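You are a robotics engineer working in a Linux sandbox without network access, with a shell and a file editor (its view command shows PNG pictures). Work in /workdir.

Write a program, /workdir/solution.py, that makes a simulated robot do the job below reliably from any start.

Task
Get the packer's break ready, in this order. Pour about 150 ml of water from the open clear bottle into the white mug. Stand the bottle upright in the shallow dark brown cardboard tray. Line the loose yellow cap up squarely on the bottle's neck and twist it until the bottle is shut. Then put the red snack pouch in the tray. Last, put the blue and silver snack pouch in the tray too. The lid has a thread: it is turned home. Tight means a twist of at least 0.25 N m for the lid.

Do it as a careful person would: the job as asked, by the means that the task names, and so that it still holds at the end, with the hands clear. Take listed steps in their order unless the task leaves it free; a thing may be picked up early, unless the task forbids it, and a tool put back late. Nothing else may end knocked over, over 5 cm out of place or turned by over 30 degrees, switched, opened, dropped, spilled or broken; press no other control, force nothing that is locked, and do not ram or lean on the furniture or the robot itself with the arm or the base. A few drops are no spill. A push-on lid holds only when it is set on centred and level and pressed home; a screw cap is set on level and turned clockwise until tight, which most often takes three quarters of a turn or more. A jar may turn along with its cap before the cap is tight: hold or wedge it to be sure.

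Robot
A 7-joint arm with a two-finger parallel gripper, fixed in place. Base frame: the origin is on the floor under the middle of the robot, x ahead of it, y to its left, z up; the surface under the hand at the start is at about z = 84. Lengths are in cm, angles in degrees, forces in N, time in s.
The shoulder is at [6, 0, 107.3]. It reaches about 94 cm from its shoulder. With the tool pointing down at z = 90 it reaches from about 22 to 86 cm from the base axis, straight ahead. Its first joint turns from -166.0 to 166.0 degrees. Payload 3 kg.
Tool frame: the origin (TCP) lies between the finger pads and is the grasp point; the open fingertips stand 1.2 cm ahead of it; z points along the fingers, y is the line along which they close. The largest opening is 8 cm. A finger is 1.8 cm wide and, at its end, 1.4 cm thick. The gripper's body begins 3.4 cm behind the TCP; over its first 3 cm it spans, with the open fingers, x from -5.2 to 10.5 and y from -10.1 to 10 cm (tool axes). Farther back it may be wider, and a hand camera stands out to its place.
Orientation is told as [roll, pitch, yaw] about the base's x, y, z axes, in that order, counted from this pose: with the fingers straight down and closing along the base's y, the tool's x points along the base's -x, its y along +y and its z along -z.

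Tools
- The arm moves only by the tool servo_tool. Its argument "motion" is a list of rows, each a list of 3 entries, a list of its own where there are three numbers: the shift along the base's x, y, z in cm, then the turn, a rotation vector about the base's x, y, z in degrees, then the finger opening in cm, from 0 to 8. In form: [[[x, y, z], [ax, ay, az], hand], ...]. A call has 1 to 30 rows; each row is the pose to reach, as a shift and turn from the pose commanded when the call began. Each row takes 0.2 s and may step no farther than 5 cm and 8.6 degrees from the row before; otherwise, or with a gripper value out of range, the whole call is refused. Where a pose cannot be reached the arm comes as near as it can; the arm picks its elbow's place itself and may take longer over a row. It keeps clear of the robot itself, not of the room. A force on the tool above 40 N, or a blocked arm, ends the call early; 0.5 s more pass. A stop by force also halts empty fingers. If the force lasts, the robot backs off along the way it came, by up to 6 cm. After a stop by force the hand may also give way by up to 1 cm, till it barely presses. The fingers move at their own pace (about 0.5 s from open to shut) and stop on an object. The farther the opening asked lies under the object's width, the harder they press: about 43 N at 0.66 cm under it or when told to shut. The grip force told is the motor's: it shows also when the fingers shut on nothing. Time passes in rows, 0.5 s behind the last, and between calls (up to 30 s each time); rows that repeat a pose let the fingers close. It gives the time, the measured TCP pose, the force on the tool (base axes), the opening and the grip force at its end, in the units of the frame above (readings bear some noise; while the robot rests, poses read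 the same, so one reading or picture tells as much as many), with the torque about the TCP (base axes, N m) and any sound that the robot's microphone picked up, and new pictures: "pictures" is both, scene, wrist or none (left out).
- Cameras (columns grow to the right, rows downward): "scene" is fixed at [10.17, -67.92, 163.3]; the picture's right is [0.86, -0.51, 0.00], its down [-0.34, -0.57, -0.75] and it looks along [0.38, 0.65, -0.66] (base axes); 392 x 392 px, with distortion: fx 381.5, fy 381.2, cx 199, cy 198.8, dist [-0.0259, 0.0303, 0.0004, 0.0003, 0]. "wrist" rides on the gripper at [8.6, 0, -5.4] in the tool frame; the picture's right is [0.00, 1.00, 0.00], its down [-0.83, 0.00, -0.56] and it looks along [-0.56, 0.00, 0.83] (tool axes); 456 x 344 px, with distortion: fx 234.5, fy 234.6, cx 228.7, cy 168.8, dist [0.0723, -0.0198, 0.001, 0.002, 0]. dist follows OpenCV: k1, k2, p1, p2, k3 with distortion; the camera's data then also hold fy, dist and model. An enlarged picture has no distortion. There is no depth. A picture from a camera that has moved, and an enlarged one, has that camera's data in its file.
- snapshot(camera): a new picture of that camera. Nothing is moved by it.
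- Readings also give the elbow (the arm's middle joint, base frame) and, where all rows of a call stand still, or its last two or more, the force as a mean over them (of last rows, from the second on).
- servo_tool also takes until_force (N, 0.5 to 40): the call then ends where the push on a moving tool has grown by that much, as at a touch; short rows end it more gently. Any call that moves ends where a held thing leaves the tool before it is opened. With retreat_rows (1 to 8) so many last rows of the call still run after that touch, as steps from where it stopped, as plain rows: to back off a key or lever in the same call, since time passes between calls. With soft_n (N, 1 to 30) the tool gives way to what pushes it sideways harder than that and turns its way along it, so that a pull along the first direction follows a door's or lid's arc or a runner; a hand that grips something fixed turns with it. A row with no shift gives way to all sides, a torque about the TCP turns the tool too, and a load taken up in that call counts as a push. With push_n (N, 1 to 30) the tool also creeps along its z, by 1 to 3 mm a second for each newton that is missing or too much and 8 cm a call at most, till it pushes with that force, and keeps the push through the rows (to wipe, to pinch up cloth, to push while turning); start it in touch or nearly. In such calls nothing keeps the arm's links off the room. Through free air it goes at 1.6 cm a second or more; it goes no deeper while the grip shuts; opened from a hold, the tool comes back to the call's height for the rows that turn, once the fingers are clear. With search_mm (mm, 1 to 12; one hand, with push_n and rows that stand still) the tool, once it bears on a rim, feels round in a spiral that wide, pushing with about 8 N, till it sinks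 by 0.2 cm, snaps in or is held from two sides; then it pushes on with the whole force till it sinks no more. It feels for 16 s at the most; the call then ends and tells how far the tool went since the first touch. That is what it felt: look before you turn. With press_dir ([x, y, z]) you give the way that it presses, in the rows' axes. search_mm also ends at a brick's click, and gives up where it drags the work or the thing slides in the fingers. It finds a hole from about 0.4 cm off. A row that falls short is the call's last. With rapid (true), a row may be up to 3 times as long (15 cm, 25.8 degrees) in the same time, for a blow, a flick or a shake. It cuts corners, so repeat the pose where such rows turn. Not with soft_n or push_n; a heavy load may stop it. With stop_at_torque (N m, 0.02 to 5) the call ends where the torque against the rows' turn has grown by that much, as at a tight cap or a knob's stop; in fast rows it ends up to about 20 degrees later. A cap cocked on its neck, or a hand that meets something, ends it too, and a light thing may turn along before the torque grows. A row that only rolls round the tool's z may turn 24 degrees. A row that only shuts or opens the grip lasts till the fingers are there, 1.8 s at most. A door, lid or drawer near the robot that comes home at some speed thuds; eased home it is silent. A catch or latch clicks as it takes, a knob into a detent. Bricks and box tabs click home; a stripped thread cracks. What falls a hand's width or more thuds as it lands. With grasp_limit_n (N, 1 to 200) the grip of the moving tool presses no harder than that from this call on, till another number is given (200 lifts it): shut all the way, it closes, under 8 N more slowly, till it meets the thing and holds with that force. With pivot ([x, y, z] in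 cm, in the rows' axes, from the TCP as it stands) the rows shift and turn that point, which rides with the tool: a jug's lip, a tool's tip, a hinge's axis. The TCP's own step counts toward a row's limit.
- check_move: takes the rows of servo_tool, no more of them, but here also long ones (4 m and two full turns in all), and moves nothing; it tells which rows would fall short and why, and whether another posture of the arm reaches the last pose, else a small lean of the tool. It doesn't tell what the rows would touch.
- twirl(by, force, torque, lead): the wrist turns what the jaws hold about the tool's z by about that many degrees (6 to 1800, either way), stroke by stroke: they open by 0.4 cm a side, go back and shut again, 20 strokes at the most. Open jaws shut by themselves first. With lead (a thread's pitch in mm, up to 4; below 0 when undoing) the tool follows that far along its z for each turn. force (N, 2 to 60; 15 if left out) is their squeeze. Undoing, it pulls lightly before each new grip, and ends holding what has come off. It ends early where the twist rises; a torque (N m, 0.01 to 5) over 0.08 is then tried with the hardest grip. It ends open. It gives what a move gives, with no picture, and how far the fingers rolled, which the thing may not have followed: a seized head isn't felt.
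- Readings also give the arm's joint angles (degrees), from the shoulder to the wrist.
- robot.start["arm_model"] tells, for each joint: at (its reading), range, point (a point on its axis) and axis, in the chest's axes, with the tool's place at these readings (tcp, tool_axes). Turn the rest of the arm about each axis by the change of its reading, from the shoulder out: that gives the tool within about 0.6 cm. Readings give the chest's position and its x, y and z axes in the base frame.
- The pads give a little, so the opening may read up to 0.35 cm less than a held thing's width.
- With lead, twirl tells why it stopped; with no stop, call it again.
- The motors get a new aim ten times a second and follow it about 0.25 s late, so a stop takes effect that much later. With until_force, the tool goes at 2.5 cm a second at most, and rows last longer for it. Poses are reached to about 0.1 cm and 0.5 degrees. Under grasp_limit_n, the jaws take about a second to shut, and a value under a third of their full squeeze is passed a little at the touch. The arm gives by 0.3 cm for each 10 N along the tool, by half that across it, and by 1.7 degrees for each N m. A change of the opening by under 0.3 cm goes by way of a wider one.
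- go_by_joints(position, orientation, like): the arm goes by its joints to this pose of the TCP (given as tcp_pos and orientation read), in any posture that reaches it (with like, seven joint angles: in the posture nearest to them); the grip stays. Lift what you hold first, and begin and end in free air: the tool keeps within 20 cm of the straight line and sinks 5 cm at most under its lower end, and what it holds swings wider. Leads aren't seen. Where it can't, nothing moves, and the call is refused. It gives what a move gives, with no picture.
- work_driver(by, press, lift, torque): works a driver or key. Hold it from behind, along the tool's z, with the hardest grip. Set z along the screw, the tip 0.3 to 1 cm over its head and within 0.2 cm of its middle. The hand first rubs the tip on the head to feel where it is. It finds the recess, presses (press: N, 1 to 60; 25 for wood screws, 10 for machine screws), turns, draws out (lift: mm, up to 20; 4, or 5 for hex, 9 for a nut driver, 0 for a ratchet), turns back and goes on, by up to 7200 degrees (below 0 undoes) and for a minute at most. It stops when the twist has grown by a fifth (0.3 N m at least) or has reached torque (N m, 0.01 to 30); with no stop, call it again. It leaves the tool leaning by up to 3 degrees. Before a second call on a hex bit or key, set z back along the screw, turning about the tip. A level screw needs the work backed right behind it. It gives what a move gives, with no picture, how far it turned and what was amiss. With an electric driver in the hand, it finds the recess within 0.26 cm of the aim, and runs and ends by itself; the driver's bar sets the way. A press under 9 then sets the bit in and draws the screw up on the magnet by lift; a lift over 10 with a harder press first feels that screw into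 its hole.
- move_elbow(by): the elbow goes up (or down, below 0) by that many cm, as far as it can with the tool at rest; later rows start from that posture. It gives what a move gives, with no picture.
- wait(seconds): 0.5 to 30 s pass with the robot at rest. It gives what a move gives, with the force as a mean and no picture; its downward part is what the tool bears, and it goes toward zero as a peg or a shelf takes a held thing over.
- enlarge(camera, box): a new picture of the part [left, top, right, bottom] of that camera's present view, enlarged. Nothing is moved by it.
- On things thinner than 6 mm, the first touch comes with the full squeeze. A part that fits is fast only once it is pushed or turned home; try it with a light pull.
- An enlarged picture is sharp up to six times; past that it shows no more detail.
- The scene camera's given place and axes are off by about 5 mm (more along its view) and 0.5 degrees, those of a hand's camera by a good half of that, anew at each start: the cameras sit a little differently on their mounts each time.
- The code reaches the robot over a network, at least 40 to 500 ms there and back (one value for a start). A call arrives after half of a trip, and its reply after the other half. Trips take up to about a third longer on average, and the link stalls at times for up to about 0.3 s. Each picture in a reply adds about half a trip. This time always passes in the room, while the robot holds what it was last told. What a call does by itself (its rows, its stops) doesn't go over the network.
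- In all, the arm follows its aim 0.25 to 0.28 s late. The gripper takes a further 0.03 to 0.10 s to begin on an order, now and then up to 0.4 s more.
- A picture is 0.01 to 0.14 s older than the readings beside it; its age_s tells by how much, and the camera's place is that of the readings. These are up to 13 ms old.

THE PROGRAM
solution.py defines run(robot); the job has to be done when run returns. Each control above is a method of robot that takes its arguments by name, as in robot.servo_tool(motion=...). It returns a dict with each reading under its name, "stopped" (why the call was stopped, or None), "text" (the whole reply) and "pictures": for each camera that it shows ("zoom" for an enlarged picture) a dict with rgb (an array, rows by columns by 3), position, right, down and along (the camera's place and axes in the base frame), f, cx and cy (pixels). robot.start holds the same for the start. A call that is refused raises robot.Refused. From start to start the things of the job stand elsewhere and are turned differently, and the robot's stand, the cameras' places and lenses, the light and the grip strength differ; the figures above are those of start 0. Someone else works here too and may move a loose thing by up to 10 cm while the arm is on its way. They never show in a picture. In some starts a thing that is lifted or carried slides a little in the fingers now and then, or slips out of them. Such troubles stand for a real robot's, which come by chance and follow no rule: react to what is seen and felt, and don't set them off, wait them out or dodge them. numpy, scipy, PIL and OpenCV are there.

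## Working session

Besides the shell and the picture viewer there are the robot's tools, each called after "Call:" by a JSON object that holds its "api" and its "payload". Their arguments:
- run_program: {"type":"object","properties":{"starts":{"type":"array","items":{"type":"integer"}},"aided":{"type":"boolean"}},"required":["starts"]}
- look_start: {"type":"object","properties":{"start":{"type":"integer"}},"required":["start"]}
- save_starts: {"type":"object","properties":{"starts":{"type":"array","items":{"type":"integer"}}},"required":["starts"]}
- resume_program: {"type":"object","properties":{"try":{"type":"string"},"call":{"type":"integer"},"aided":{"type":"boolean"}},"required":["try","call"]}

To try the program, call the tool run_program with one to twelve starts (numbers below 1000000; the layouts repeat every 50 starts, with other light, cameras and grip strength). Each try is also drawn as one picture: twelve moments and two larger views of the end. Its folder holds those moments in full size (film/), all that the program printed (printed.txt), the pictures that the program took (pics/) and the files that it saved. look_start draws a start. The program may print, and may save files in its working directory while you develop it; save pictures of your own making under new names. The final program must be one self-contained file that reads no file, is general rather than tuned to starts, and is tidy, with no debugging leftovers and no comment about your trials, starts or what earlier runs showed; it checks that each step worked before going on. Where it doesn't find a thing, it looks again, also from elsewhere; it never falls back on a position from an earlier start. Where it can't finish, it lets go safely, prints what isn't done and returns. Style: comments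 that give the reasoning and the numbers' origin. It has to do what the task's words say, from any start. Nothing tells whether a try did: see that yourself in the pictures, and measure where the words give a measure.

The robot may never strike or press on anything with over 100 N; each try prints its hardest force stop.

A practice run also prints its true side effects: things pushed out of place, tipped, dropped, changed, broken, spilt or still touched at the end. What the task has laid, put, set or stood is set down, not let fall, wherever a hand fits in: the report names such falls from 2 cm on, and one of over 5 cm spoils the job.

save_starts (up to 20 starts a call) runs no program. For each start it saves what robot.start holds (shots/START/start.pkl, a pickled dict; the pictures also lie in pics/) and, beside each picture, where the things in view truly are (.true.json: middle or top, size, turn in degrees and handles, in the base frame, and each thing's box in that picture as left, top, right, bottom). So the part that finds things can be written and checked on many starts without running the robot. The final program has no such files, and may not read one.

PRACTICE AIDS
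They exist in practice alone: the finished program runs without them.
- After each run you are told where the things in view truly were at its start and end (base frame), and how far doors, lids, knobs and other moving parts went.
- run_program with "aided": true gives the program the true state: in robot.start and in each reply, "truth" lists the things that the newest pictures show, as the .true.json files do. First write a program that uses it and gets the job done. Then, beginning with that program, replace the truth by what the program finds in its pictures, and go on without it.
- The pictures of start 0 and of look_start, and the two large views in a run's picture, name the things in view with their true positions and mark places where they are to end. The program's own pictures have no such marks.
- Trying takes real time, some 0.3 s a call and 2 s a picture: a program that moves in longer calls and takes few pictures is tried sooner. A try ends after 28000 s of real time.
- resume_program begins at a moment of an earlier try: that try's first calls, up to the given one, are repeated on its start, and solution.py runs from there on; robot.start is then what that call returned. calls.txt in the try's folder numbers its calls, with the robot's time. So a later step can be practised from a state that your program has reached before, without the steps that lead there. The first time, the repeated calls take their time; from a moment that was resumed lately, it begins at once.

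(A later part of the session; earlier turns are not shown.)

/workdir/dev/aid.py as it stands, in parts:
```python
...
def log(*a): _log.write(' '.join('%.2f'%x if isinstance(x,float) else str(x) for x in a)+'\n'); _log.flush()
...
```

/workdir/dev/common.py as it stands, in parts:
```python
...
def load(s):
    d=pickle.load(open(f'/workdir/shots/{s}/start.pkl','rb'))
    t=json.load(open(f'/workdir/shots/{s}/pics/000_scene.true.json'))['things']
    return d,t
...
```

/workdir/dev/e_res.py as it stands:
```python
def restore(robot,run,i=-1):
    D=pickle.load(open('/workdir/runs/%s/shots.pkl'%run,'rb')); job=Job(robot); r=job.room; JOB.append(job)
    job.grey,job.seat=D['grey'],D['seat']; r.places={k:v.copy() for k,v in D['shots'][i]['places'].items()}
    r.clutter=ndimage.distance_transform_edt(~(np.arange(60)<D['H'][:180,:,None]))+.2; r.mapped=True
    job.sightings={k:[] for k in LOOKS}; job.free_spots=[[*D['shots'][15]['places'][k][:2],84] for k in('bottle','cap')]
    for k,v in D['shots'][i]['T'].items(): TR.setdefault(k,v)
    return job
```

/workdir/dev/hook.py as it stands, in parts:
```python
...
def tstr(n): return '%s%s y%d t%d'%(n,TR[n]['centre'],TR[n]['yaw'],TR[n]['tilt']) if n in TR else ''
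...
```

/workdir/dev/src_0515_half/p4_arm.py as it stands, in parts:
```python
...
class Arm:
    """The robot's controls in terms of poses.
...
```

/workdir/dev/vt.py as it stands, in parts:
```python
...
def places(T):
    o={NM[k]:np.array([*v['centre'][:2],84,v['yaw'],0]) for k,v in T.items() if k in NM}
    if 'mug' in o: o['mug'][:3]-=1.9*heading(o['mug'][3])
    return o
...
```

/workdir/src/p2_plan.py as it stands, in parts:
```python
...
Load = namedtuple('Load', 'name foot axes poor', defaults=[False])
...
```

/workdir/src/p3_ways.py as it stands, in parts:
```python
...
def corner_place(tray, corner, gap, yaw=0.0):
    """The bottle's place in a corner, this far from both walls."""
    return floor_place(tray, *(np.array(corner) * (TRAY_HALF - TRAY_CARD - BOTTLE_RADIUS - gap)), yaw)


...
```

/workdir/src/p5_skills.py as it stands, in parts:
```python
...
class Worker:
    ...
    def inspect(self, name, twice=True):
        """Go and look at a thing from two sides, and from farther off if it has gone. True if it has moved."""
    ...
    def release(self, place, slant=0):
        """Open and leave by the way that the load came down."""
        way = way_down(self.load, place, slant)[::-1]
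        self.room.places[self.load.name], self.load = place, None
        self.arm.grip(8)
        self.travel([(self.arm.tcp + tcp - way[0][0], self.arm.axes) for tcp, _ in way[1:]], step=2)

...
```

```bash
cd /workdir; cat src/p2_plan.py
```

```text
# ------------------------------------------------------------------ the arm's build
# Lengths and ranges are those of robot.start['arm_model'].

SHOULDER = np.array([6.0, 0.0, 107.3])
UPPER_ARM, FOREARM, HAND = np.array([[8.25, 0, 31.6], [-8.25, 0, 38.4], [-8.8, 0, 20.7]])
JOINT_AXES = (2, 1, 2, 1, 2, 1, 2)
# Narrowed for joint 4, which stretches the arm straight at 27, and where joints 4 and 6 would
# fold the arm onto itself.
JOINT_LOW, JOINT_HIGH = np.array([[-164, -99, -164, 27, -164, -33, -209], [164, 99, 164, 168, 164, 155, 119]])


def arm_frames(joints):
    """Elbow, wrist, TCP and the axes behind each joint, for any array of postures."""
    frames = [turn(2, joints[..., 0])]
    for k in range(1, 7):
        frames.append(frames[-1] @ turn(JOINT_AXES[k], joints[..., k]))
    elbow = SHOULDER + frames[2] @ UPPER_ARM
    wrist = elbow + frames[3] @ FOREARM
    return elbow, wrist, wrist + frames[5] @ HAND, frames


def unwound(joints):
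    middle = (JOINT_LOW + JOINT_HIGH) / 2
    return (joints - middle + 180) % 360 - 180 + middle


def postures(tcps, axes):
    """Postures that reach these poses, and for each the number of its pose.

    With joint 7 chosen, the wrist's distance gives joint 4, its direction as the hand
    sees it joints 5 and 6, and the turn that is left the three joints of the shoulder.
    """
    q7 = np.arange(JOINT_LOW[6] + 8, JOINT_HIGH[6], 9.0)
    sixth = axes[:, None] @ turn(2, -q7)
    wrist = tcps[:, None] - sixth @ HAND - SHOULDER
    upper, fore = length(UPPER_ARM), length(FOREARM)
    found = []
    with np.errstate(invalid='ignore', divide='ignore'):
        q4 = np.degrees(np.arccos((length(wrist) ** 2 - upper ** 2 - fore ** 2) / (2 * upper * fore))
                        + np.arccos(UPPER_ARM @ FOREARM / (upper * fore)))
        u = UPPER_ARM @ turn(1, q4) + FOREARM
        v = np.einsum('...ji,...j->...i', sixth, wrist)
        twist = np.degrees(np.arcsin(-v[..., 1] / u[..., 0]))
        for q5 in (twist, 180 - twist):
            q6 = np.degrees(np.arctan2(u[..., 0] * np.cos(np.radians(q5)), u[..., 2])
                            - np.arctan2(v[..., 0], v[..., 2]))
            third = sixth @ turn(1, -q6) @ turn(2, -q5) @ turn(1, -q4)
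            for side in (1, -1):
                shoulder = np.degrees([np.arctan2(side * third[..., 1, 2], side * third[..., 0, 2]),
                                       side * np.arccos(third[..., 2, 2]),
                                       np.arctan2(side * third[..., 2, 1], -side * third[..., 2, 0])])
                found.append(np.stack([*shoulder, q4, q5, q6, q7 + 0 * q4], axis=-1))
    joints = unwound(np.concatenate(found, axis=1))
    # Both shoulder branches give the same shape of arm; the one that faces the work is kept.
    inside = ((joints > JOINT_LOW) & (joints < JOINT_HIGH)).all(-1) & (abs(joints[..., 2]) < 110)
    return joints[inside], np.nonzero(inside)[0]


def nudged(joints, tcps, axes):
    """Take postures to nearby poses by the least joint motion, as servo_tool does.

    Returns them with how far each still misses.
    """
    for _ in range(4):
        elbow, wrist, tcp, frames = arm_frames(joints)
        hinges = np.stack([frame[..., axis] for frame, axis in zip(frames, JOINT_AXES)], axis=1)
        levers = tcp[:, None] - np.stack(np.broadcast_arrays(*[SHOULDER] * 3, elbow, wrist, wrist, tcp), axis=1)
        rates = np.concatenate([np.radians(np.cross(hinges, levers)), hinges], axis=-1)
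        miss = np.hstack([tcps - tcp, turn_between(frames[6], axes)])
        change = rates @ np.linalg.solve(np.swapaxes(rates, 1, 2) @ rates + 1e-4 * np.eye(6), miss[..., None])
        joints = joints + np.clip(change[..., 0], -30, 30)
    return joints, length(miss)


def tool_axes(azimuth, lean, roll=180):
    """Fingers that lean from straight down toward an azimuth and close along a level line.

    At roll 180 the camera is on the upper side.
    """
    return turn(2, azimuth) @ turn(1, -np.asarray(lean)) @ turn(2, roll) @ FINGERS_DOWN


def waypoints(end):
    """Postures by which to leave or reach one: over it, and all round with the hand leaning alike."""
    _, _, tcp, frames = arm_frames(end)
    inward = (SHOULDER - tcp) * [1, 1, 0] / length(SHOULDER - tcp)
    over = np.array([tcp + rise * (UP + slope * inward) for rise in (4, 9, 15, 24) for slope in (0, 0.5, 1.5)])
    over, _ = nudged(np.tile(end, (len(over), 1)), over, frames[6])
    # Five joints are strewn at random; the last two then give the hand its lean.
    joints = np.random.default_rng(0).uniform([-160, -60, -110, 55, -160, 0, 0], [160, 70, 110, 155, 160, 0, 0],
                                              (5000, 7))
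    up, wanted = arm_frames(joints)[3][4][:, 2], frames[6][2]
    bend = np.arccos((wanted[2] / np.hypot(up[:, 0], up[:, 2])).clip(-1, 1)) * (-1) ** np.arange(len(up))
    joints[:, 5] = np.degrees(np.arctan2(up[:, 0], up[:, 2]) + bend)
    up = arm_frames(joints)[3][5][:, 2]
    joints[:, 6] = np.degrees(np.arctan2(up[:, 1], up[:, 0]) - np.arctan2(wanted[1], wanted[0]))
    joints = unwound(joints)
    reach = arm_frames(joints)[2] - SHOULDER    # kept to the space that the survey has seen
    seen = (reach[:, 0] > -10) & (length(reach) < 80) & (abs(reach[:, 2] - 17) < 17)
    return np.vstack([over, joints[seen]])


# ------------------------------------------------------------------ the room

# Upright rounded blocks: [x, y, half length, half width, rounding, bottom, top].
ROBOT_BLOCKS = np.array([[6, 0, 0, 0, 9, 0, 114],           # the arm's base
                         [-15, 17, 0, 0, 3, 0, 150],        # the mast beside it
                         [-14, 17, 9, 11, 2, 144, 164]])    # and the mast's head
BLOCKS = {
    'bottle': [[0, 0, 0, 0, BOTTLE_RADIUS, 0, 15.5], [0, 0, 0, 0, 2.5, 0, 18], [0, 0, 0, 0, 1.7, 0, 22]],
    'mug': [[0, 0, 0, 0, MUG_RADIUS, 0, MUG_HEIGHT], [5, 0, 2, 0, 0.7, 0, 9]],
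    'tray': [[s * 9.8, 0, 0, 6.3, 0.2, 0, TRAY_HEIGHT] for s in (1, -1)]
    + [[0, s * 6.3, 9.8, 0, 0.2, 0, TRAY_HEIGHT] for s in (1, -1)],
    'cap': [[0, 0, 0, 0, CAP_RADIUS, 0, CAP_HEIGHT]],
    'red': [[0.2, 0, 0.7, 0, 2.3, 0, 10], [0, -1.2, 2.2, 0, 1.1, 0, 14.1]],
    'blue': [[-0.2, 0, 0.4, 0, 2.3, 0, 8], [0, -1.2, 2.0, 0, 1.2, 0, 11]]}
# Balls [x, y, z, radius] in tool axes: open fingers, palm, back, camera and plugs, wrist.
HAND_BALLS = np.array(
    [[0, side * y, z, radius] for side in (1, -1) for y, z, radius in ((4.7, 0.3, 1.0), (5.4, -1.9, 1.3))]
    + [[0, y, -5.4, 2.2] for y in np.linspace(-8.2, 8.2, 7)]
    + [[0, y, -7.8, 3.1] for y in np.linspace(-7.2, 7.2, 5)]
    + [[9.6, 0, -6.6, 2.1], [6.8, 0, -7.5, 1.3], [4.6, 0, -8.2, 1.3], [-3.6, 0, -5.8, 2.3], [0, 7, -11, 1.8]]
    + [[0, 0, -13, 4.8], [1.2, -6.8, -14, 2.7], [-1.2, -6.8, -14, 2.7], [0, 0, -19.5, 6], [0, 0, -25.5, 4.8]])
# The things as balls [x, y, z, radius], for when they are carried.
BALLS = {
    'bottle': [[0, 0, z, BOTTLE_RADIUS] for z in (2.4, 5, 8, 11, 13.5)] + [[0, 0, 17, 2.3], [0, 0, 20, 1.6]],
    'cap': [[0, 0, 1, CAP_RADIUS]],
    'red': [[x, 0, z, 2.25] for x in (-0.6, 0.9) for z in (1.8, 5, 8)] + [[x, -1.2, 12.7, 1.3] for x in (-2, 0, 2)],
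    'blue': [[x, 0, z, 2.25] for x in (-0.7, 0.2) for z in (1.8, 5)] + [[x, -1.1, 9.5, 1.4] for x in (-1.8, 0, 1.8)]}
MAP_CORNER, MAP_SIZE = np.array([-60, -120, BENCH]), (180, 240, 60)     # 1 cm cells round the reach

# What the hand holds: its foot and its own axes in tool axes, and whether the hold is known to be poor.
Load = namedtuple('Load', 'name foot axes poor', defaults=[False])
# A way for the hand, pose by pose, and the posture in which to begin it.
Plan = namedtuple('Plan', 'cost way details joints')
NO_WAY = 100.0          # the cost of a later step for which no plan is known yet


def hand_body(tcps, axes, load):
    """Centres and radii of the balls that fill the hand and its load, for each pose."""
    balls = HAND_BALLS
    if load:
        carried = np.array(BALLS[load.name])
        balls = np.vstack([balls, np.c_[load.foot + carried[:, :3] @ load.axes.T, carried[:, 3]]])
    return tcps[:, None] + balls[:, :3] @ np.swapaxes(axes, 1, 2), balls[:, 3]


def arm_body(joints):
    """The same for the arm. The forearm is thick at both ends and bows out to one side before the wrist."""
    elbow, wrist, _, frames = arm_frames(joints)
    along, aside = frames[4][..., 2], frames[4][..., 1]
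    centres, radii = zip((elbow, 8), (elbow + 0.3 * (SHOULDER - elbow), 8), (wrist - 1.5 * aside, 6),
                         (wrist + 7 * aside, 5.5), (wrist - 10 * along + 6 * aside, 4.5),
                         (wrist - 20 * along, 6), (wrist - 29 * along, 6.5))
    return np.stack(centres, axis=1), np.array(radii)


def crowding(gaps):
    """How hemmed in a ball is: near 0 in the open, infinite at a hit.

    A graze is dear but allowed, or a few mm of error could undo what an earlier step counted on.
    """
    return np.where(gaps > -0.3, 3 * np.exp(-gaps.clip(0) / 0.9) + 25 * ramp(gaps, 0.25, -0.3), np.inf)


def block_distance(points, blocks):
    blocks = np.asarray(blocks, float)
    points = points[..., None, :]
    level = length(np.maximum(abs(points[..., :2] - blocks[:, :2]) - blocks[:, 2:4], 0)) - blocks[:, 4]
    upright = np.maximum(blocks[:, 5] - points[..., 2], points[..., 2] - blocks[:, 6])
    return np.where((level > 0) & (upright > 0), np.hypot(level, upright), np.maximum(level, upright)).min(-1)


def stereo_points(left, right):
    """The surface points that two overlapping views both show."""
    focal, columns, rows = 235.0, 680, 480
    base = right.position - left.position
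    x = base / length(base)
    y = np.cross(left.axes[2] + right.axes[2], x)
    y /= length(y)
    # Both are redrawn as from parallel cameras. The matcher is blind in the first columns.
    v, u = np.mgrid[:rows, :columns]
    rays = ((u - columns / 2 - 50)[..., None] * x + (v - rows / 2)[..., None] * y) / focal + np.cross(x, y)
    images, clear = [], []
    for view in (left, right):
        pixels = view.pixels(view.position + rays).astype(np.float32)
        rgb = cv2.remap(view.rgb, pixels, None, cv2.INTER_LINEAR, borderMode=cv2.BORDER_REPLICATE)
        images.append(np.clip(110 * rgb, 0, 255).astype(np.uint8))
        clear.append(cv2.erode(cv2.remap(view.clear, pixels, None, cv2.INTER_NEAREST), np.ones((7, 7))) > 0)
    matcher = cv2.StereoSGBM_create(8, 112, 5, P1=600, P2=3000, disp12MaxDiff=1, preFilterCap=31,
                                    uniquenessRatio=12, speckleWindowSize=80, speckleRange=1,
                                    mode=cv2.STEREO_SGBM_MODE_HH)
    shift = matcher.compute(*images) / 16
    good = (shift > 8) & clear[0] & clear[1][v, np.clip(u - shift, 0, columns - 1).astype(int)]
    return left.position + rays[good] * focal * length(base) / shift[good, None]


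class Room:
    """Where things are, and which postures and ways keep clear of them."""

    def __init__(self):
        self.places = {}                    # of the job's things, but for the one in the hand
        self.clutter, self.mapped = np.full(MAP_SIZE, 99.0), False

    def supposing(self, **places):
        """The room as it would be with things at other places, or, for None, taken away."""
        room = copy.copy(self)
        room.places = {name: place for name, place in {**self.places, **places}.items() if place is not None}
        return room

    def map_clutter(self, views):
        """Distances to whatever else stands on the bench, by stereo along a row of views."""
        votes = np.zeros(MAP_SIZE, np.uint8)
        for pair in zip(views, views[1:]):
            points = stereo_points(*pair)
            points = points[self.thing_distance(points) > 3]
            if 'tray' in self.places:       # its dark, plain floor gives false matches
                points = points[~self.over_tray(points)]
            cells = np.round(points - MAP_CORNER).astype(int)
            hit = np.zeros_like(votes)
            hit[tuple(cells[((cells >= 0) & (cells < MAP_SIZE)).all(1)].T)] = 1
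            votes += ndimage.maximum_filter(hit, (1, 1, 3))
        # False matches don't repeat from pair to pair, or only in crumbs. The lowest cells
        # are the bench itself.
        solid = (votes >= 2) & (np.arange(MAP_SIZE[2]) > 3)
        lumps = ndimage.label(solid, np.ones((3, 3, 3)))[0]
        solid &= np.bincount(lumps.ravel())[lumps] > 40
        solid = np.maximum.accumulate(solid[..., ::-1], axis=2)[..., ::-1]
        if solid.any():                     # stereo makes things a good cell too fat
            self.clutter, self.mapped = ndimage.distance_transform_edt(~solid) + 0.2, True

    def from_tray(self, points):
        """[x, y] of points in the tray's own axes."""
        return ((points - self.places['tray'][:3]) @ axes_of(self.places['tray']))[..., :2]

    def over_tray(self, points):
        return (abs(self.from_tray(points)) < TRAY_HALF).all(-1)

    def thing_distance(self, points, ignore=()):
        distance = np.full(points.shape[:-1], 99.0)
        for name, place in self.places.items():
            if name not in ignore:
                own = (points - place[:3]) @ axes_of(place)
                distance = np.minimum(distance, block_distance(own, BLOCKS[name]))
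        return distance

    def gaps(self, centres, radii, ignore=(), off_bench=slice(None)):
        """How far each ball is from anything."""
        distance = np.minimum(self.thing_distance(centres, ignore), block_distance(centres, ROBOT_BLOCKS))
        distance = np.minimum(distance, ndimage.map_coordinates(
            self.clutter, np.moveaxis(centres - MAP_CORNER, -1, 0), order=1, mode='nearest'))
        distance[:, off_bench] = np.minimum(distance[:, off_bench], centres[:, off_bench, 2] - BENCH + 0.5)
        return distance - radii

    def hand_strain(self, tcps, axes, load=None, ignore=()):
        """The load may come down to the bench, and a graze by it does the least harm."""
        own = len(HAND_BALLS)
        strains = crowding(self.gaps(*hand_body(tcps, axes, load), ignore, off_bench=slice(own)))
        return strains[:, :own].sum(1) + strains[:, own:].sum(1) / 2

    def arm_strain(self, joints):
        play = np.minimum(joints - JOINT_LOW, JOINT_HIGH - joints)
        near_ends = np.where(play > 2, 3 * np.exp(-play.clip(0) / 10) + 15 * ramp(play, 7, 2), np.inf)
        stretched = 15 * ramp(joints[:, 3], 42, 30)     # at 42 degrees, 6 mm of reach are left
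        return near_ends.sum(1) + stretched + crowding(self.gaps(*arm_body(joints))).sum(1)

    def leeway(self, joints, load):
        """How far each ball of hand, load and arm is from anything, for each posture."""
        _, _, tcps, frames = arm_frames(joints)
        return np.c_[self.gaps(*hand_body(tcps, frames[6], load)), self.gaps(*arm_body(joints))]

    def strain(self, joints, **hand):
        """How uneasy postures are, from what is near and from joints close to their ends."""
        _, _, tcps, frames = arm_frames(joints)
        return self.hand_strain(tcps, frames[6], **hand) + self.arm_strain(joints)

    def follow(self, joints, tcps, axes, **hand):
        """Run postures along their ways. Returns the worst strain and the last postures."""
        worst = np.zeros(len(joints))
        for k in range(tcps.shape[1]):
            before = joints
            joints, miss = nudged(joints, tcps[:, k], axes[:, k])
            worst = np.maximum(worst, self.strain(joints, **hand) + (abs(joints - before).max(1) / 25) ** 4)
            worst[miss > 0.3] = np.inf
        return worst, joints

    def plans(self, options, **hand):
        """Plans for the options (dislike, way, details) that can be run, the easiest first.

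        A way is tightest at its end, so postures are chosen there and run backward.
        """
        if not options:
            return []
        dislikes, ways, details = zip(*options)
        tcps, axes = (np.array([way[-1][part] for way in ways]) for part in (0, 1))
        cost = self.hand_strain(tcps, axes, **hand) + dislikes
        free = np.flatnonzero(np.isfinite(cost))
        joints, choice = postures(tcps[free], axes[free])
        choice = free[choice]
        cost = cost[choice] + self.arm_strain(joints)
        order = np.argsort(cost)[:np.isfinite(cost).sum()]
        keep = [k for number in np.unique(choice[order]) for k in order[choice[order] == number][:9:2]]
        if not keep:
            return []
        joints, choice = joints[keep], choice[keep]
        tcps, axes = (np.array([[pose[part] for pose in ways[k][::-1]] for k in choice]) for part in (0, 1))
        worst, joints = self.follow(joints, tcps, axes, **hand)
        cost = worst + np.array(dislikes)[choice]
        return [Plan(cost[k], ways[choice[k]], details[choice[k]], joints[k])
                for k in np.argsort(cost) if np.isfinite(cost[k])]

    def least_cost(self, options, **hand):
        return min([NO_WAY] + [plan.cost for plan in self.plans(options, **hand)])

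    def route(self, start, goal, load):
        """Postures to pass on the way to the goal, or None.

        Each part keeps a hand's breadth from things if it can, or most of what it has at the
        ends, since the arm follows such a way only to a few degrees. The bottle stays upright.
        """
        def room_at(joints):
            """Centimetres or degrees to spare, in all respects."""
            spare = [self.leeway(joints, load), joints - JOINT_LOW, JOINT_HIGH - joints]
            if load and load.name == 'bottle':
                spare.append(20 - length(righting(arm_frames(joints)[3][6] @ load.axes[:, 2])))
            return np.column_stack(spare)

        def clear(a, b):
            """go_by_joints strays by 20 cm, sinks by 5 at most, and won't turn the tool the long way round."""
            joints = np.linspace(nodes[a], nodes[b], int(abs(nodes[b] - nodes[a]).max() / 2.5) + 2)
            _, _, tcps, (*_, axes) = arm_frames(joints)
            return (length(tcps - np.linspace(tcps[0], tcps[-1], len(tcps))).max() < 17
                    and length(turn_between(axes[:-1], axes[1:])).sum() < 200
                    and tcps[:, 2].min() > tcps[[0, -1], 2].min() - 4 and (room_at(joints) > needed).all())

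        candidates = np.vstack([start, goal, waypoints(start), waypoints(goal)])
        spare = room_at(candidates)
        for margin in (6, 3, 1.5):
            needed = np.minimum((spare[:2] - abs(spare[:2]) / 4).min(0), margin)
            nodes = candidates[(spare > needed).all(1)]
            if clear(0, 1):
                return [goal]
            # Short hops are the likeliest to be clear. They are checked only once a path needs them.
            hops = cdist(nodes, nodes)
            hops = csr_matrix(np.where(hops < 110, 1 + hops ** 2, 0))
            for _ in range(60):
                onward, path = dijkstra(hops, indices=1, return_predecessors=True)[1], [0]
                while onward[path[-1]] >= 0:
                    path.append(onward[path[-1]])
                blocked = [(b, a) for a, b in zip(path, path[1:]) if not clear(a, b)]
                for hop in blocked:
                    hops[hop] = np.inf
                if not blocked:
                    break
            if path[-1] == 1 and not blocked:
                stops = [0]
                while stops[-1] != 1:
                    stops.append(next(node for node in path[::-1] if clear(stops[-1], node)))
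                return nodes[stops[1:]]
        return None
```

```bash
cd /workdir/dev; cat sub.py hook.py aid.py e_res.py t52.py; cat lg.py; cat sh.py
```

```text
def sub(f,a,b):
    import glob
    f=glob.glob('/workdir/src/%s*'%f)[0] if '/' not in f else f
    s=open(f).read(); assert s.count(a)==1,(f,s.count(a),a); open(f,'w').write(s.replace(a,b))
def between(f,a,z,b):
    import glob
    f=glob.glob('/workdir/src/%s*'%f)[0] if '/' not in f else f
    s=open(f).read(); assert s.count(a)==1,(f,s.count(a),a); i=s.index(a); j=s.index(z,i+1); open(f,'w').write(s[:i]+b+s[j:])
import traceback,sys
_print=print
def print(*a): log('PRINT',*a); _print(*a)
SHOTS=[]; JOB=[]; DEPTH=[0]
def _fmt(x):
    if isinstance(x,Plan): return 'Plan(%.1f %s q%s)'%(x.cost,_fmt(x.details),x.joints.round().astype(int))
    if isinstance(x,Load): return '%s:%d/%d'%(x.name,round(np.degrees(np.arctan2(-x.axes[1,0],x.axes[1,1]))),round(np.degrees(np.arccos(np.clip(-x.axes[2,2],-1,1)))))
    if isinstance(x,tuple): return '('+','.join(map(_fmt,x))+')'
    if isinstance(x,dict): return '{'+','.join('%s:%s'%(k,_fmt(v)) for k,v in x.items())+'}'
    if isinstance(x,list): return '[%d]'%len(x)
    if isinstance(x,float): return '%.2f'%x
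    if isinstance(x,Stowage): return '+'.join(x.names)
    if callable(x): return 'f'
    return str(x)
def terr(n,p):
    if p is None or n not in TR: return ''
    e=p-tplace(n); m=180 if n=='tray' else 360
    return 'ERR %.2f %.2f %d'%(e[0],e[1],0 if n in('cap','bottle') else (e[3]+m/2)%m-m/2)+(' tilt%d'%TR[n]['tilt'] if TR[n]['tilt'] else '')
def tstr(n): return '%s%s y%d t%d'%(n,TR[n]['centre'],TR[n]['yaw'],TR[n]['tilt']) if n in TR else ''
def wrap(cls,name):
    f=getattr(cls,name)
    def g(s,*a,**k):
        t=time.process_time(); DEPTH[0]+=1
        if isinstance(s,Worker) and not JOB: JOB.append(s)
        try: r=f(s,*a,**k)
        finally: DEPTH[0]-=1
        j=JOB[0]; x=''
        if name in('inspect','still_there'): x=str(j.room.places[a[0]])+' '+terr(a[0],j.room.places[a[0]])
        if name=='survey': x='seat %s\n'%j.seat+'\n'.join('     %s %s %s'%(n,p,terr(n,p)) for n,p in j.room.places.items())
        if name in('lift','check_hold','set_down') and j.load: x='w%.2f sq%.0f foot%s %s'%(j.arm.width,j.arm.squeeze,j.load_foot(),tstr(j.load.name))
        log('%5.0f%s%s%s -> %s %s'%(j.arm.reply['clock'],' '*(1+DEPTH[0]),name,_fmt(a),_fmt(r),x),'cpu%.0f'%(time.process_time()-t) if time.process_time()-t>3 else '')
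        return r
    setattr(cls,name,g)
for n in 'survey inspect still_there scene_place go let_go put_aside check_hold lift set_down push drag_clear'.split(): wrap(Worker,n)
for n in 'turn_cap_over corner_costs pour_water stand_bottle seat_cap tighten screw_cap stow put_in_tray make_room'.split(): wrap(Job,n)
wrap(Arm,'weigh'); wrap(Arm,'mean_twist')
_fit=fit; BEST=[0]
def fit(*a,**k):
    r=_fit(*a,**k); BEST[0]=max(BEST[0],r[1])
    if sys._getframe(1).f_code.co_name=='still_there': _log.write('<%.2f #%d>'%(r[1],len(SHOTS)-1))
    return r
_locate=locate
def locate(views,name,*a,**k):
    BEST[0]=0; r=_locate(views,name,*a,**k); _log.write('<%s %.2f #%d>'%(name[:3],BEST[0],len(SHOTS)-1)); return r
_asv=Worker.as_view
def as_view(s,p,*a,**k):
    SHOTS.append(dict(pic=p,width=s.arm.width,load=s.load and tuple(s.load),T={n:dict(v) for n,v in TR.items()},places={n:p.copy() for n,p in s.room.places.items()})); return _asv(s,p,*a,**k)
Worker.as_view=as_view
def snapshot(s): r=s.robot.snapshot(camera='wrist'); truth(r); return r['pictures']['wrist']
Worker.snapshot=snapshot
_move=Arm.move
def move(s,way,*a,**k):
    f0=s.force; r=_move(s,way,*a,**k)
    if 'stop_at_torque' in k: log('   TURN','F',f0.round(),s.force.round(),'T',s.reply['torque'],'w',s.width,tstr('bottle'),tstr('cap'),'rel %d'%((TR['bottle']['yaw']-TR['cap']['yaw'])%360) if 'cap' in TR else '',(s.stopped or '')[:34])
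    elif not r and 'as much as was asked' not in s.stopped: log('   STOP',s.reply['clock'],s.tcp,s.stopped)
    elif r and length(s.tcp-way[-1][0])>1.5: log('   SHORT',s.reply['clock'],s.tcp,way[-1][0],s.joints)
    return r
Arm.move=move
_tp=Arm.take_posture
def take_posture(s,q,h=2):
    try: r=_tp(s,q,h)
    except Exception as e: log('   REFUSED',h,s.joints,q); raise
    _log.write('~' if h==2 else 'HALF')
    if not r or abs(s.joints-q).max()>6: log('   POSTURE',s.reply['clock'],q.round(),s.joints.round(),s.stopped)
    return r
Arm.take_posture=take_posture
_note2=Arm.note
def note2(s,r):
    for k in r:
        if 'sound' in k or 'heard' in k: log('   SOUND',r['clock'],k,r[k])
    return _note2(s,r)
Arm.note=note2
_run=run
def run(robot):
    try: _run(robot)
    except Exception: log(traceback.format_exc()); _print("CRASH")
    finally:
        j=JOB[0]; pickle.dump(dict(shots=SHOTS,grey=j.grey,seat=j.seat,H=(j.room.clutter<0.3).sum(2),places=j.room.places),open('shots.pkl','wb'))
import pickle,time
np.set_printoptions(precision=2,suppress=True,linewidth=200)
_log=open('log.txt','w')
def log(*a): _log.write(' '.join('%.2f'%x if isinstance(x,float) else str(x) for x in a)+'\n'); _log.flush()
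NM={'water bottle':'bottle','mug':'mug','card tray':'tray','lid':'cap'}
TR={}; OTHER={}
def truth(rep):
    for x in rep.get('truth') or []:
        n=('red' if max(x['size'])>13 else 'blue') if x['name']=='snack pouch' else NM.get(x['name'])
        if n: TR[n]=x
        elif 'now' in x:
            if abs(OTHER.setdefault(x['name'],x['now'])-x['now'])>.15: log('   NUDGED',rep['clock'],x['name'],x['now']); OTHER[x['name']]=x['now']
def tplace(n):
    v=TR[n]; p=np.array([*v['centre'][:2],84,v['yaw'],0])
    if n=='mug': p[:3]-=1.9*heading(p[3])
    return p
_note=Arm.note
def note(s,r): truth(r); s.reply=r; return _note(s,r)
Arm.note=note
def restore(robot,run,i=-1):
    D=pickle.load(open('/workdir/runs/%s/shots.pkl'%run,'rb')); job=Job(robot); r=job.room; JOB.append(job)
    job.grey,job.seat=D['grey'],D['seat']; r.places={k:v.copy() for k,v in D['shots'][i]['places'].items()}
    r.clutter=ndimage.distance_transform_edt(~(np.arange(60)<D['H'][:180,:,None]))+.2; r.mapped=True
    job.sightings={k:[] for k in LOOKS}; job.free_spots=[[*D['shots'][15]['places'][k][:2],84] for k in('bottle','cap')]
    for k,v in D['shots'][i]['T'].items(): TR.setdefault(k,v)
    return job
from sh import *
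import re
G={'red':[],'blue':[]}; M=[]
for f in sorted(glob.glob('/workdir/runs/03[1-9]_*/log.txt')+glob.glob('/workdir/runs/04*/log.txt')):
    L=open(f).read().splitlines(); tag=f.split('/')[3][1:].replace('_start','_'); cur=None; tray=None
    for l in L:
        m=re.search(r'(?:inspect\(tray\) -> \w+|  tray) \[(.*?)\]',l)
        if m: tray=np.array(m[1].split(),float)
        m=re.search(r'Plan\(\S+ \((red|blue):(-?\d+)/(\d+),0\)',l)
        if m: cur=dict(n=m[1],az=int(m[2]),lean=int(m[3]),tag=tag,out='',err=None)
        if not cur: continue
        m=re.search(r'still_there\((?:red|blue)\) -> True \[(.*?)\] ERR (\S+) (\S+) (\S+)( tilt\d\d)?',l)
        if m:
            p=np.array(m[1].split(),float)
            if m[5] or p[4]: cur=None; continue
            cur['err']=int(m[4]); cur['y0']=p[3]-int(m[4]); cur['e']=(np.array([float(m[2]),float(m[3]),0])@turn(2,p[3]))[1]
        m=re.search(r'lift\(\) -> None w(\S+) sq(\d+).* y(-?\d+) t(\d+)',l)
        if m and cur['err'] is not None: cur['out']='w%s dy%d t%s'%(m[1],(int(m[3])-cur['y0']+180)%360-180,m[4])
        m=re.search(r'Plan\(\S+ \((?:red|blue):\S+,\[(.*?)\]',l)
        if m: cur['slot']=np.array(m[1].split(),float)
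        m=re.search(r'set_down\(\S+\) -> (\S+) w(\S+)',l)
        if m or 'PRINT' in l:
            if m and 'slot' in cur and tray is not None:
                s=cur['slot']; o=(placed(circle(1,count=36)*[3.05,2.4,0]+[dict(red=.15,blue=-.2)[cur['n']],0,0],s)-tray[:3])@axes_of(tray)
                M.append((([9.5,6]-abs(o[:,:2]).max(0)).min(),cur['n'][0]+('!RIM' if float(m[1])>87 else '')))
            cur['out']+=' >'+m[2] if m else ' LOST' if 'Trouble' in l else ''
            if cur['err'] is not None: G[cur['n']].append(cur)
            cur=None
for n in G:
    print(n)
    R=[c for c in G[n] if 70<abs(c['az'])<110]
    for c in R: c['sk']=(c['az']%180-90)+c['err']
    o=['sk%3d %4d/%2d e%4.1f %s %-24s'%(c['sk'],c['az'],c['lean'],c['e'],c['tag'],c['out']) for c in sorted(R,key=lambda c:c['sk'])]
    for k in range(0,len(o),3): print('|'.join(o[k:k+3]))
print(' '.join('%.2f%s'%m for m in sorted(M)))
# digest of a run's log: python3 dev/lg.py 021
import sys,glob,re
for f in sorted(glob.glob('/workdir/runs/%s*/log.txt'%sys.argv[1])):
    t=open(f).read(); print('==',f.split('/')[-2])
    sc={}
    for m in re.finditer(r'<(\w\w\w) ([\d.]+) #(\d+)>\s+\d+\s+(\w+)|<(\w\w\w) ([\d.]+) #(\d+)>',t):
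        if m.group(4)!='scene_place': sc.setdefault(m.group(1) or m.group(5),[]).append((float(m.group(2) or m.group(6)),int(m.group(3) or m.group(7))))
    for m in re.finditer(r'<(-?[\d.]+) #(\d+)>(?:<[^>]*>)?\s+\d+\s+still_there\((\w+)',t): sc.setdefault('s'+m.group(3)[:3],[]).append((float(m.group(1)),int(m.group(2))))
    print(' min',' '.join('%s %.2f#%d'%(k,*min(v)) for k,v in sc.items()))
    w=[float(x) for x in re.findall(r'weigh\((?:8|2\d)\) -> ([\d.]+)',t)]
    print(' weights',w,'ml %.0f'%((w[0]-w[-1])*102) if w else '','| sq',re.findall(r'sq(\d+)',t)[:1],'| costs',' '.join(re.findall(r'Plan\(([\d.]+) [^N]',t)),'| seat tries',len(re.findall(r'set_down\(1.85\)',t)))
    rel=[int(x) for x in re.findall(r'TURN.* rel (\d+)',t)]; b=re.findall(r'set_down\(1.20\).* y(-?\d+)',t); c=re.findall(r'set_down\(1.85\).* y(-?\d+)',t)
    print(' rel0',(int(b[-1])-int(c[-1]))%360 if b and c else '',rel)
    for l in t.splitlines():
        e=re.search(r'ERR (\S+) (\S+) (\S+)',l)
        if re.search(r'PRINT [^T]|PRINT Tr|NUDGED|STOP|SHORT|REFUSED|HALF|SOUND|Error|still_there\S+ -> False|inspect\S+ -> True| go\S+ -> None|tilt[3-9]|tilt\d\d',l) or e and (max(abs(float(e.group(1))),abs(float(e.group(2))))>.55 or abs(int(e.group(3)))>12): print('  ',re.sub(r'\s+',' ',l)[:170])
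# show shots: python3 dev/sh.py run cols name i j k ...
import sys,pickle,glob,numpy as np,cv2
exec(''.join(open(f).read() for f in sorted(glob.glob('/workdir/src/p*.py'))))
np.set_printoptions(precision=2,suppress=True,linewidth=200)
def loadrun(run): return pickle.load(open(glob.glob('/workdir/runs/%s/shots.pkl'%run)[0],'rb'))
class FA: pass
def mkview(D,i,noload=False):
    s=D['shots'][i]; w=Worker.__new__(Worker); w.arm=FA(); w.arm.width=s['width']; w.grey=D['grey']; w.seat=D['seat']; w.load=None if noload or not s['load'] else Load(*s['load'])
    w.room=Room(); w.room.places=s['places']
    return w.as_view(s['pic'],w.load)
def tpl(T,n):
    v=T[n]; p=np.array([*v['centre'][:2],84,v['yaw'],0])
    if n=='mug': p[:3]-=1.9*heading(p[3])
    return p
def grid(ims,cols):
    while len(ims)%cols: ims.append(ims[0]*0)
    return np.vstack([np.hstack(ims[k:k+cols]) for k in range(0,len(ims),cols)])
if __name__=='__main__':
    D=loadrun(sys.argv[1]); cols=int(sys.argv[2]); paint=sys.argv[3]; ims=[]
    for i in map(int,sys.argv[4:]):
        im=D['shots'][i]['pic']['rgb'].copy(); cv2.putText(im,str(i),(5,20),0,.7,(255,0,255),2); ims.append(im)
        if paint!='-':
            p=mkview(D,i).paints[paint]; q=np.repeat((np.nan_to_num(p)*255).clip(0,255).astype(np.uint8)[...,None],3,2); q[np.isnan(p)]=(0,0,120); ims.append(q)
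    cv2.imwrite('/workdir/dev/t.png',grid(ims,cols)[...,::-1])
def mkroom(D,i=-1):
    r=Room(); r.places={k:v.copy() for k,v in D['shots'][i]['places'].items()}
    r.clutter=ndimage.distance_transform_edt(~(np.arange(60)<D['H'][:180,:,None]))+.2; r.mapped=True; return r
def mkroom(D,i=-1):
    r=Room(); r.places={k:v.copy() for k,v in D['shots'][15]['places'].items()}
    if D['H'].max()==0: r.map_clutter([mkview(D,k) for k in range(15)])
    else: r.clutter=ndimage.distance_transform_edt(~(np.arange(60)<D['H'][:180,:,None]))+.2; r.mapped=True
    r.places={k:v.copy() for k,v in D['shots'][i]['places'].items()}; return r
```

```bash
cd /workdir; ls runs | tail -12; ls runs/039_start607
```

```text
038_start502
038_start511
038_start526
038_start530
039_start423
039_start426
039_start437
039_start607
039_start609
039_start619
039_start620
039_start636
calls.txt
film
film.png
log.txt
pics
printed.txt
shots.pkl
solution.py
```

```bash
cd /workdir; grep -n "" runs/039_start607/log.txt | sed -e 's/  */ /g' | cut -c1-260 | sed -n 25,62p; sed -n 88,112p runs/039_start607/calls.txt | cut -c1-200
```

```text
25:~~ 212 go([82]) -> Plan(0.2 None q[ 78 38 -13 88 -70 104 -53]) 
26:<tra 0.93 #49> 214 inspect(tray) -> False [ 81.42 46.95 84. -41.3 0. ] ERR 0.42 -0.15 0 
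27:<tra 0.75 #49> 214 scene_place(tray) -> [ 80.46 46.98 84. -41.36 0. ] 
28: 214 corner_costs() -> {(1, 1):109.38,(1, -1):17.76,(-1, 1):114.94,(-1, -1):23.22} cpu20
29:~~ 241 go([20]) -> Plan(21.8 ((1,-1),-15) q[ 19 53 33 59 -125 64 -72]) 
30:<tra 0.72 #49> 241 scene_place(tray) -> [ 80.47 46.96 84. 138.46 0. ] 
31: 243 check_hold([0. 0. 3.]) -> None w5.87 sq32 foot[84.06 42.7 96.56] bottle[84.3, 42.6, 106.9] y60 t0 
32: 248 set_down(10) -> 84.64 w5.87 sq32 foot[84.26 42.74 84.64] bottle[84.5, 42.7, 95.0] y60 t0 
33: 253 set_down(1.20) -> 84.66 w5.87 sq32 foot[84.25 40.64 84.66] bottle[84.5, 40.6, 95.0] y60 t0 
34:~~ 262 go([64]) -> Plan(0.2 None q[ 30 35 2 68 -42 39 -125]) 
35:<bot 1.40 #52> 264 inspect(bottle) -> True [84.65 42.59 84.4 0. 0. ] ERR 0.15 -0.11 0 
36:~ 267 go([69]) -> Plan(1.2 None q[ 42 48 -2 58 -50 53 -101]) 
37:<tra 0.65 #54> 270 inspect(tray) -> False [ 81.56 46.56 84. -40.86 0. ] ERR 0.26 -0.24 0 
38: 270 stand_bottle() -> None cpu23
39:~~ 277 go([249]) -> Plan(0.1 None q[ 52 20 1 106 28 96 30]) 
40:<cap 0.60 #56> 278 inspect(cap) -> False [22.42 43.8 84. 0. 0. ] ERR -0.18 -0.00 0 
41:~ 283 go([53]) -> Plan(2.9 (cap:180/34,-120) q[ 64 10 3 109 4 95 7]) 
42:<0.63 #57> 284 still_there(cap) -> True [22.84 43.78 84. 0. 0. ] ERR 0.24 -0.02 0 
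43:<0.58 #58> 287 still_there(cap) -> True [22.61 43.93 84. 0. 0. ] ERR 0.01 0.13 0 
44:<0.71 #59> 289 still_there(cap) -> True [22.79 43.78 84. 0. 0. ] ERR 0.19 -0.02 0 
45: 298 lift() -> None w3.05 sq32 foot[22.68 43.77 96.04] cap[22.7, 43.8, 96.7] y-45 t0 
46: 298 go([0]) -> None 
47:PRINT Trouble: no clear way to the bottle's neck
48:~ 304 go([69]) -> Plan(3.0 -120.00 q[ 63 10 4 109 4 94 7]) 
49: 311 set_down(13.95) -> 83.98 w3.05 sq32 foot[22.74 43.86 83.98] cap[22.7, 43.8, 84.7] y-45 t0 
50: 315 put_aside(f) -> None 
51: 315 let_go() -> None 
52:~ 320 go([71]) -> Plan(1.7 None q[ 42 47 -3 59 -49 53 -101]) 
53:<tra 0.62 #61> 322 inspect(tray) -> False [ 81.37 46.44 84. -41.85 0. ] ERR 0.07 -0.36 0 
54:~~ 330 go([246]) -> Plan(0.1 None q[ 53 20 0 106 28 96 30]) 
55:<cap 0.60 #63> 332 inspect(cap) -> False [22.57 43.77 84. 0. 0. ] ERR -0.13 -0.13 0 
56:~ 339 go([53]) -> Plan(0.3 None q[ 29 39 5 62 -44 42 -124]) 
57:<bot 1.43 #65> 341 inspect(bottle) -> False [84.65 42.59 84.4 0. 0. ] ERR 0.15 -0.11 0 
58:~ 347 go([257]) -> Plan(0.1 None q[ 53 20 0 106 28 96 30]) 
59:<cap 0.61 #67> 349 inspect(cap) -> False [22.5 43.86 84. 0. 0. ] ERR -0.20 -0.04 0 
60:~ 353 go([53]) -> Plan(2.9 (cap:180/34,-120) q[ 64 10 3 109 4 95 7]) 
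61:<0.65 #68> 354 still_there(cap) -> True [22.94 43.81 84. 0. 0. ] ERR 0.24 -0.09 0 
62:<0.58 #69> 358 still_there(cap) -> True [22.9 43.81 84. 0. 0. ] ERR 0.20 -0.09 0 
88 214.2 s snapshot
89 214.7 s enlarge
90 238.0 s go_by_joints
91 239.9 s go_by_joints
92 241.0 s servo_tool
93 241.1 s enlarge
94 242.8 s servo_tool
95 242.9 s snapshot
96 244.3 s servo_tool
97 248.3 s servo_tool
98 249.1 s servo_tool
99 251.1 s servo_tool
100 253.2 s servo_tool
101 254.2 s servo_tool
102 256.9 s servo_tool
103 260.1 s go_by_joints
104 261.1 s go_by_joints
105 262.1 s servo_tool
106 262.3 s snapshot
107 264.0 s servo_tool
108 264.1 s snapshot
109 266.3 s go_by_joints
110 267.4 s servo_tool
111 267.5 s snapshot
112 269.6 s servo_tool
```

```bash
cd /workdir; cat dev/build.py; cat > dev/e_607.py <<'E'
_n3=Arm.note
def n3(s,r):
    x=_n3(s,r); log('  N',r['clock'],s.tcp,s.width,s.force,s.joints,tstr('bottle'),tstr('tray')); return x
Arm.note=n3
def run(robot):
    job=restore(robot,'039_start607',50)
    D=pickle.load(open('/workdir/runs/039_start607/shots.pkl','rb'))
    job.load=Load(*D['shots'][50]['load']); job.arm.opening=0
    tray=job.room.places['tray']
    job.release(corner_place(tray,(1,-1),0.1))
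    job.inspect('bottle')
E
python3 dev/build.py aid.py hook.py e_res.py e_607.py
```

```text
import sys,glob
parts=sorted(glob.glob('/workdir/src/p*.py'))
src='\n\n'.join(open(f).read().rstrip('\n')+'\n' for f in parts)
for f in sys.argv[1:]: src+='\n\n'+open('/workdir/dev/'+f).read()
open('/workdir/solution.py','w').write(src)
compile(src,'solution.py','exec'); print(len(src.splitlines()),'lines')
2004 lines
```

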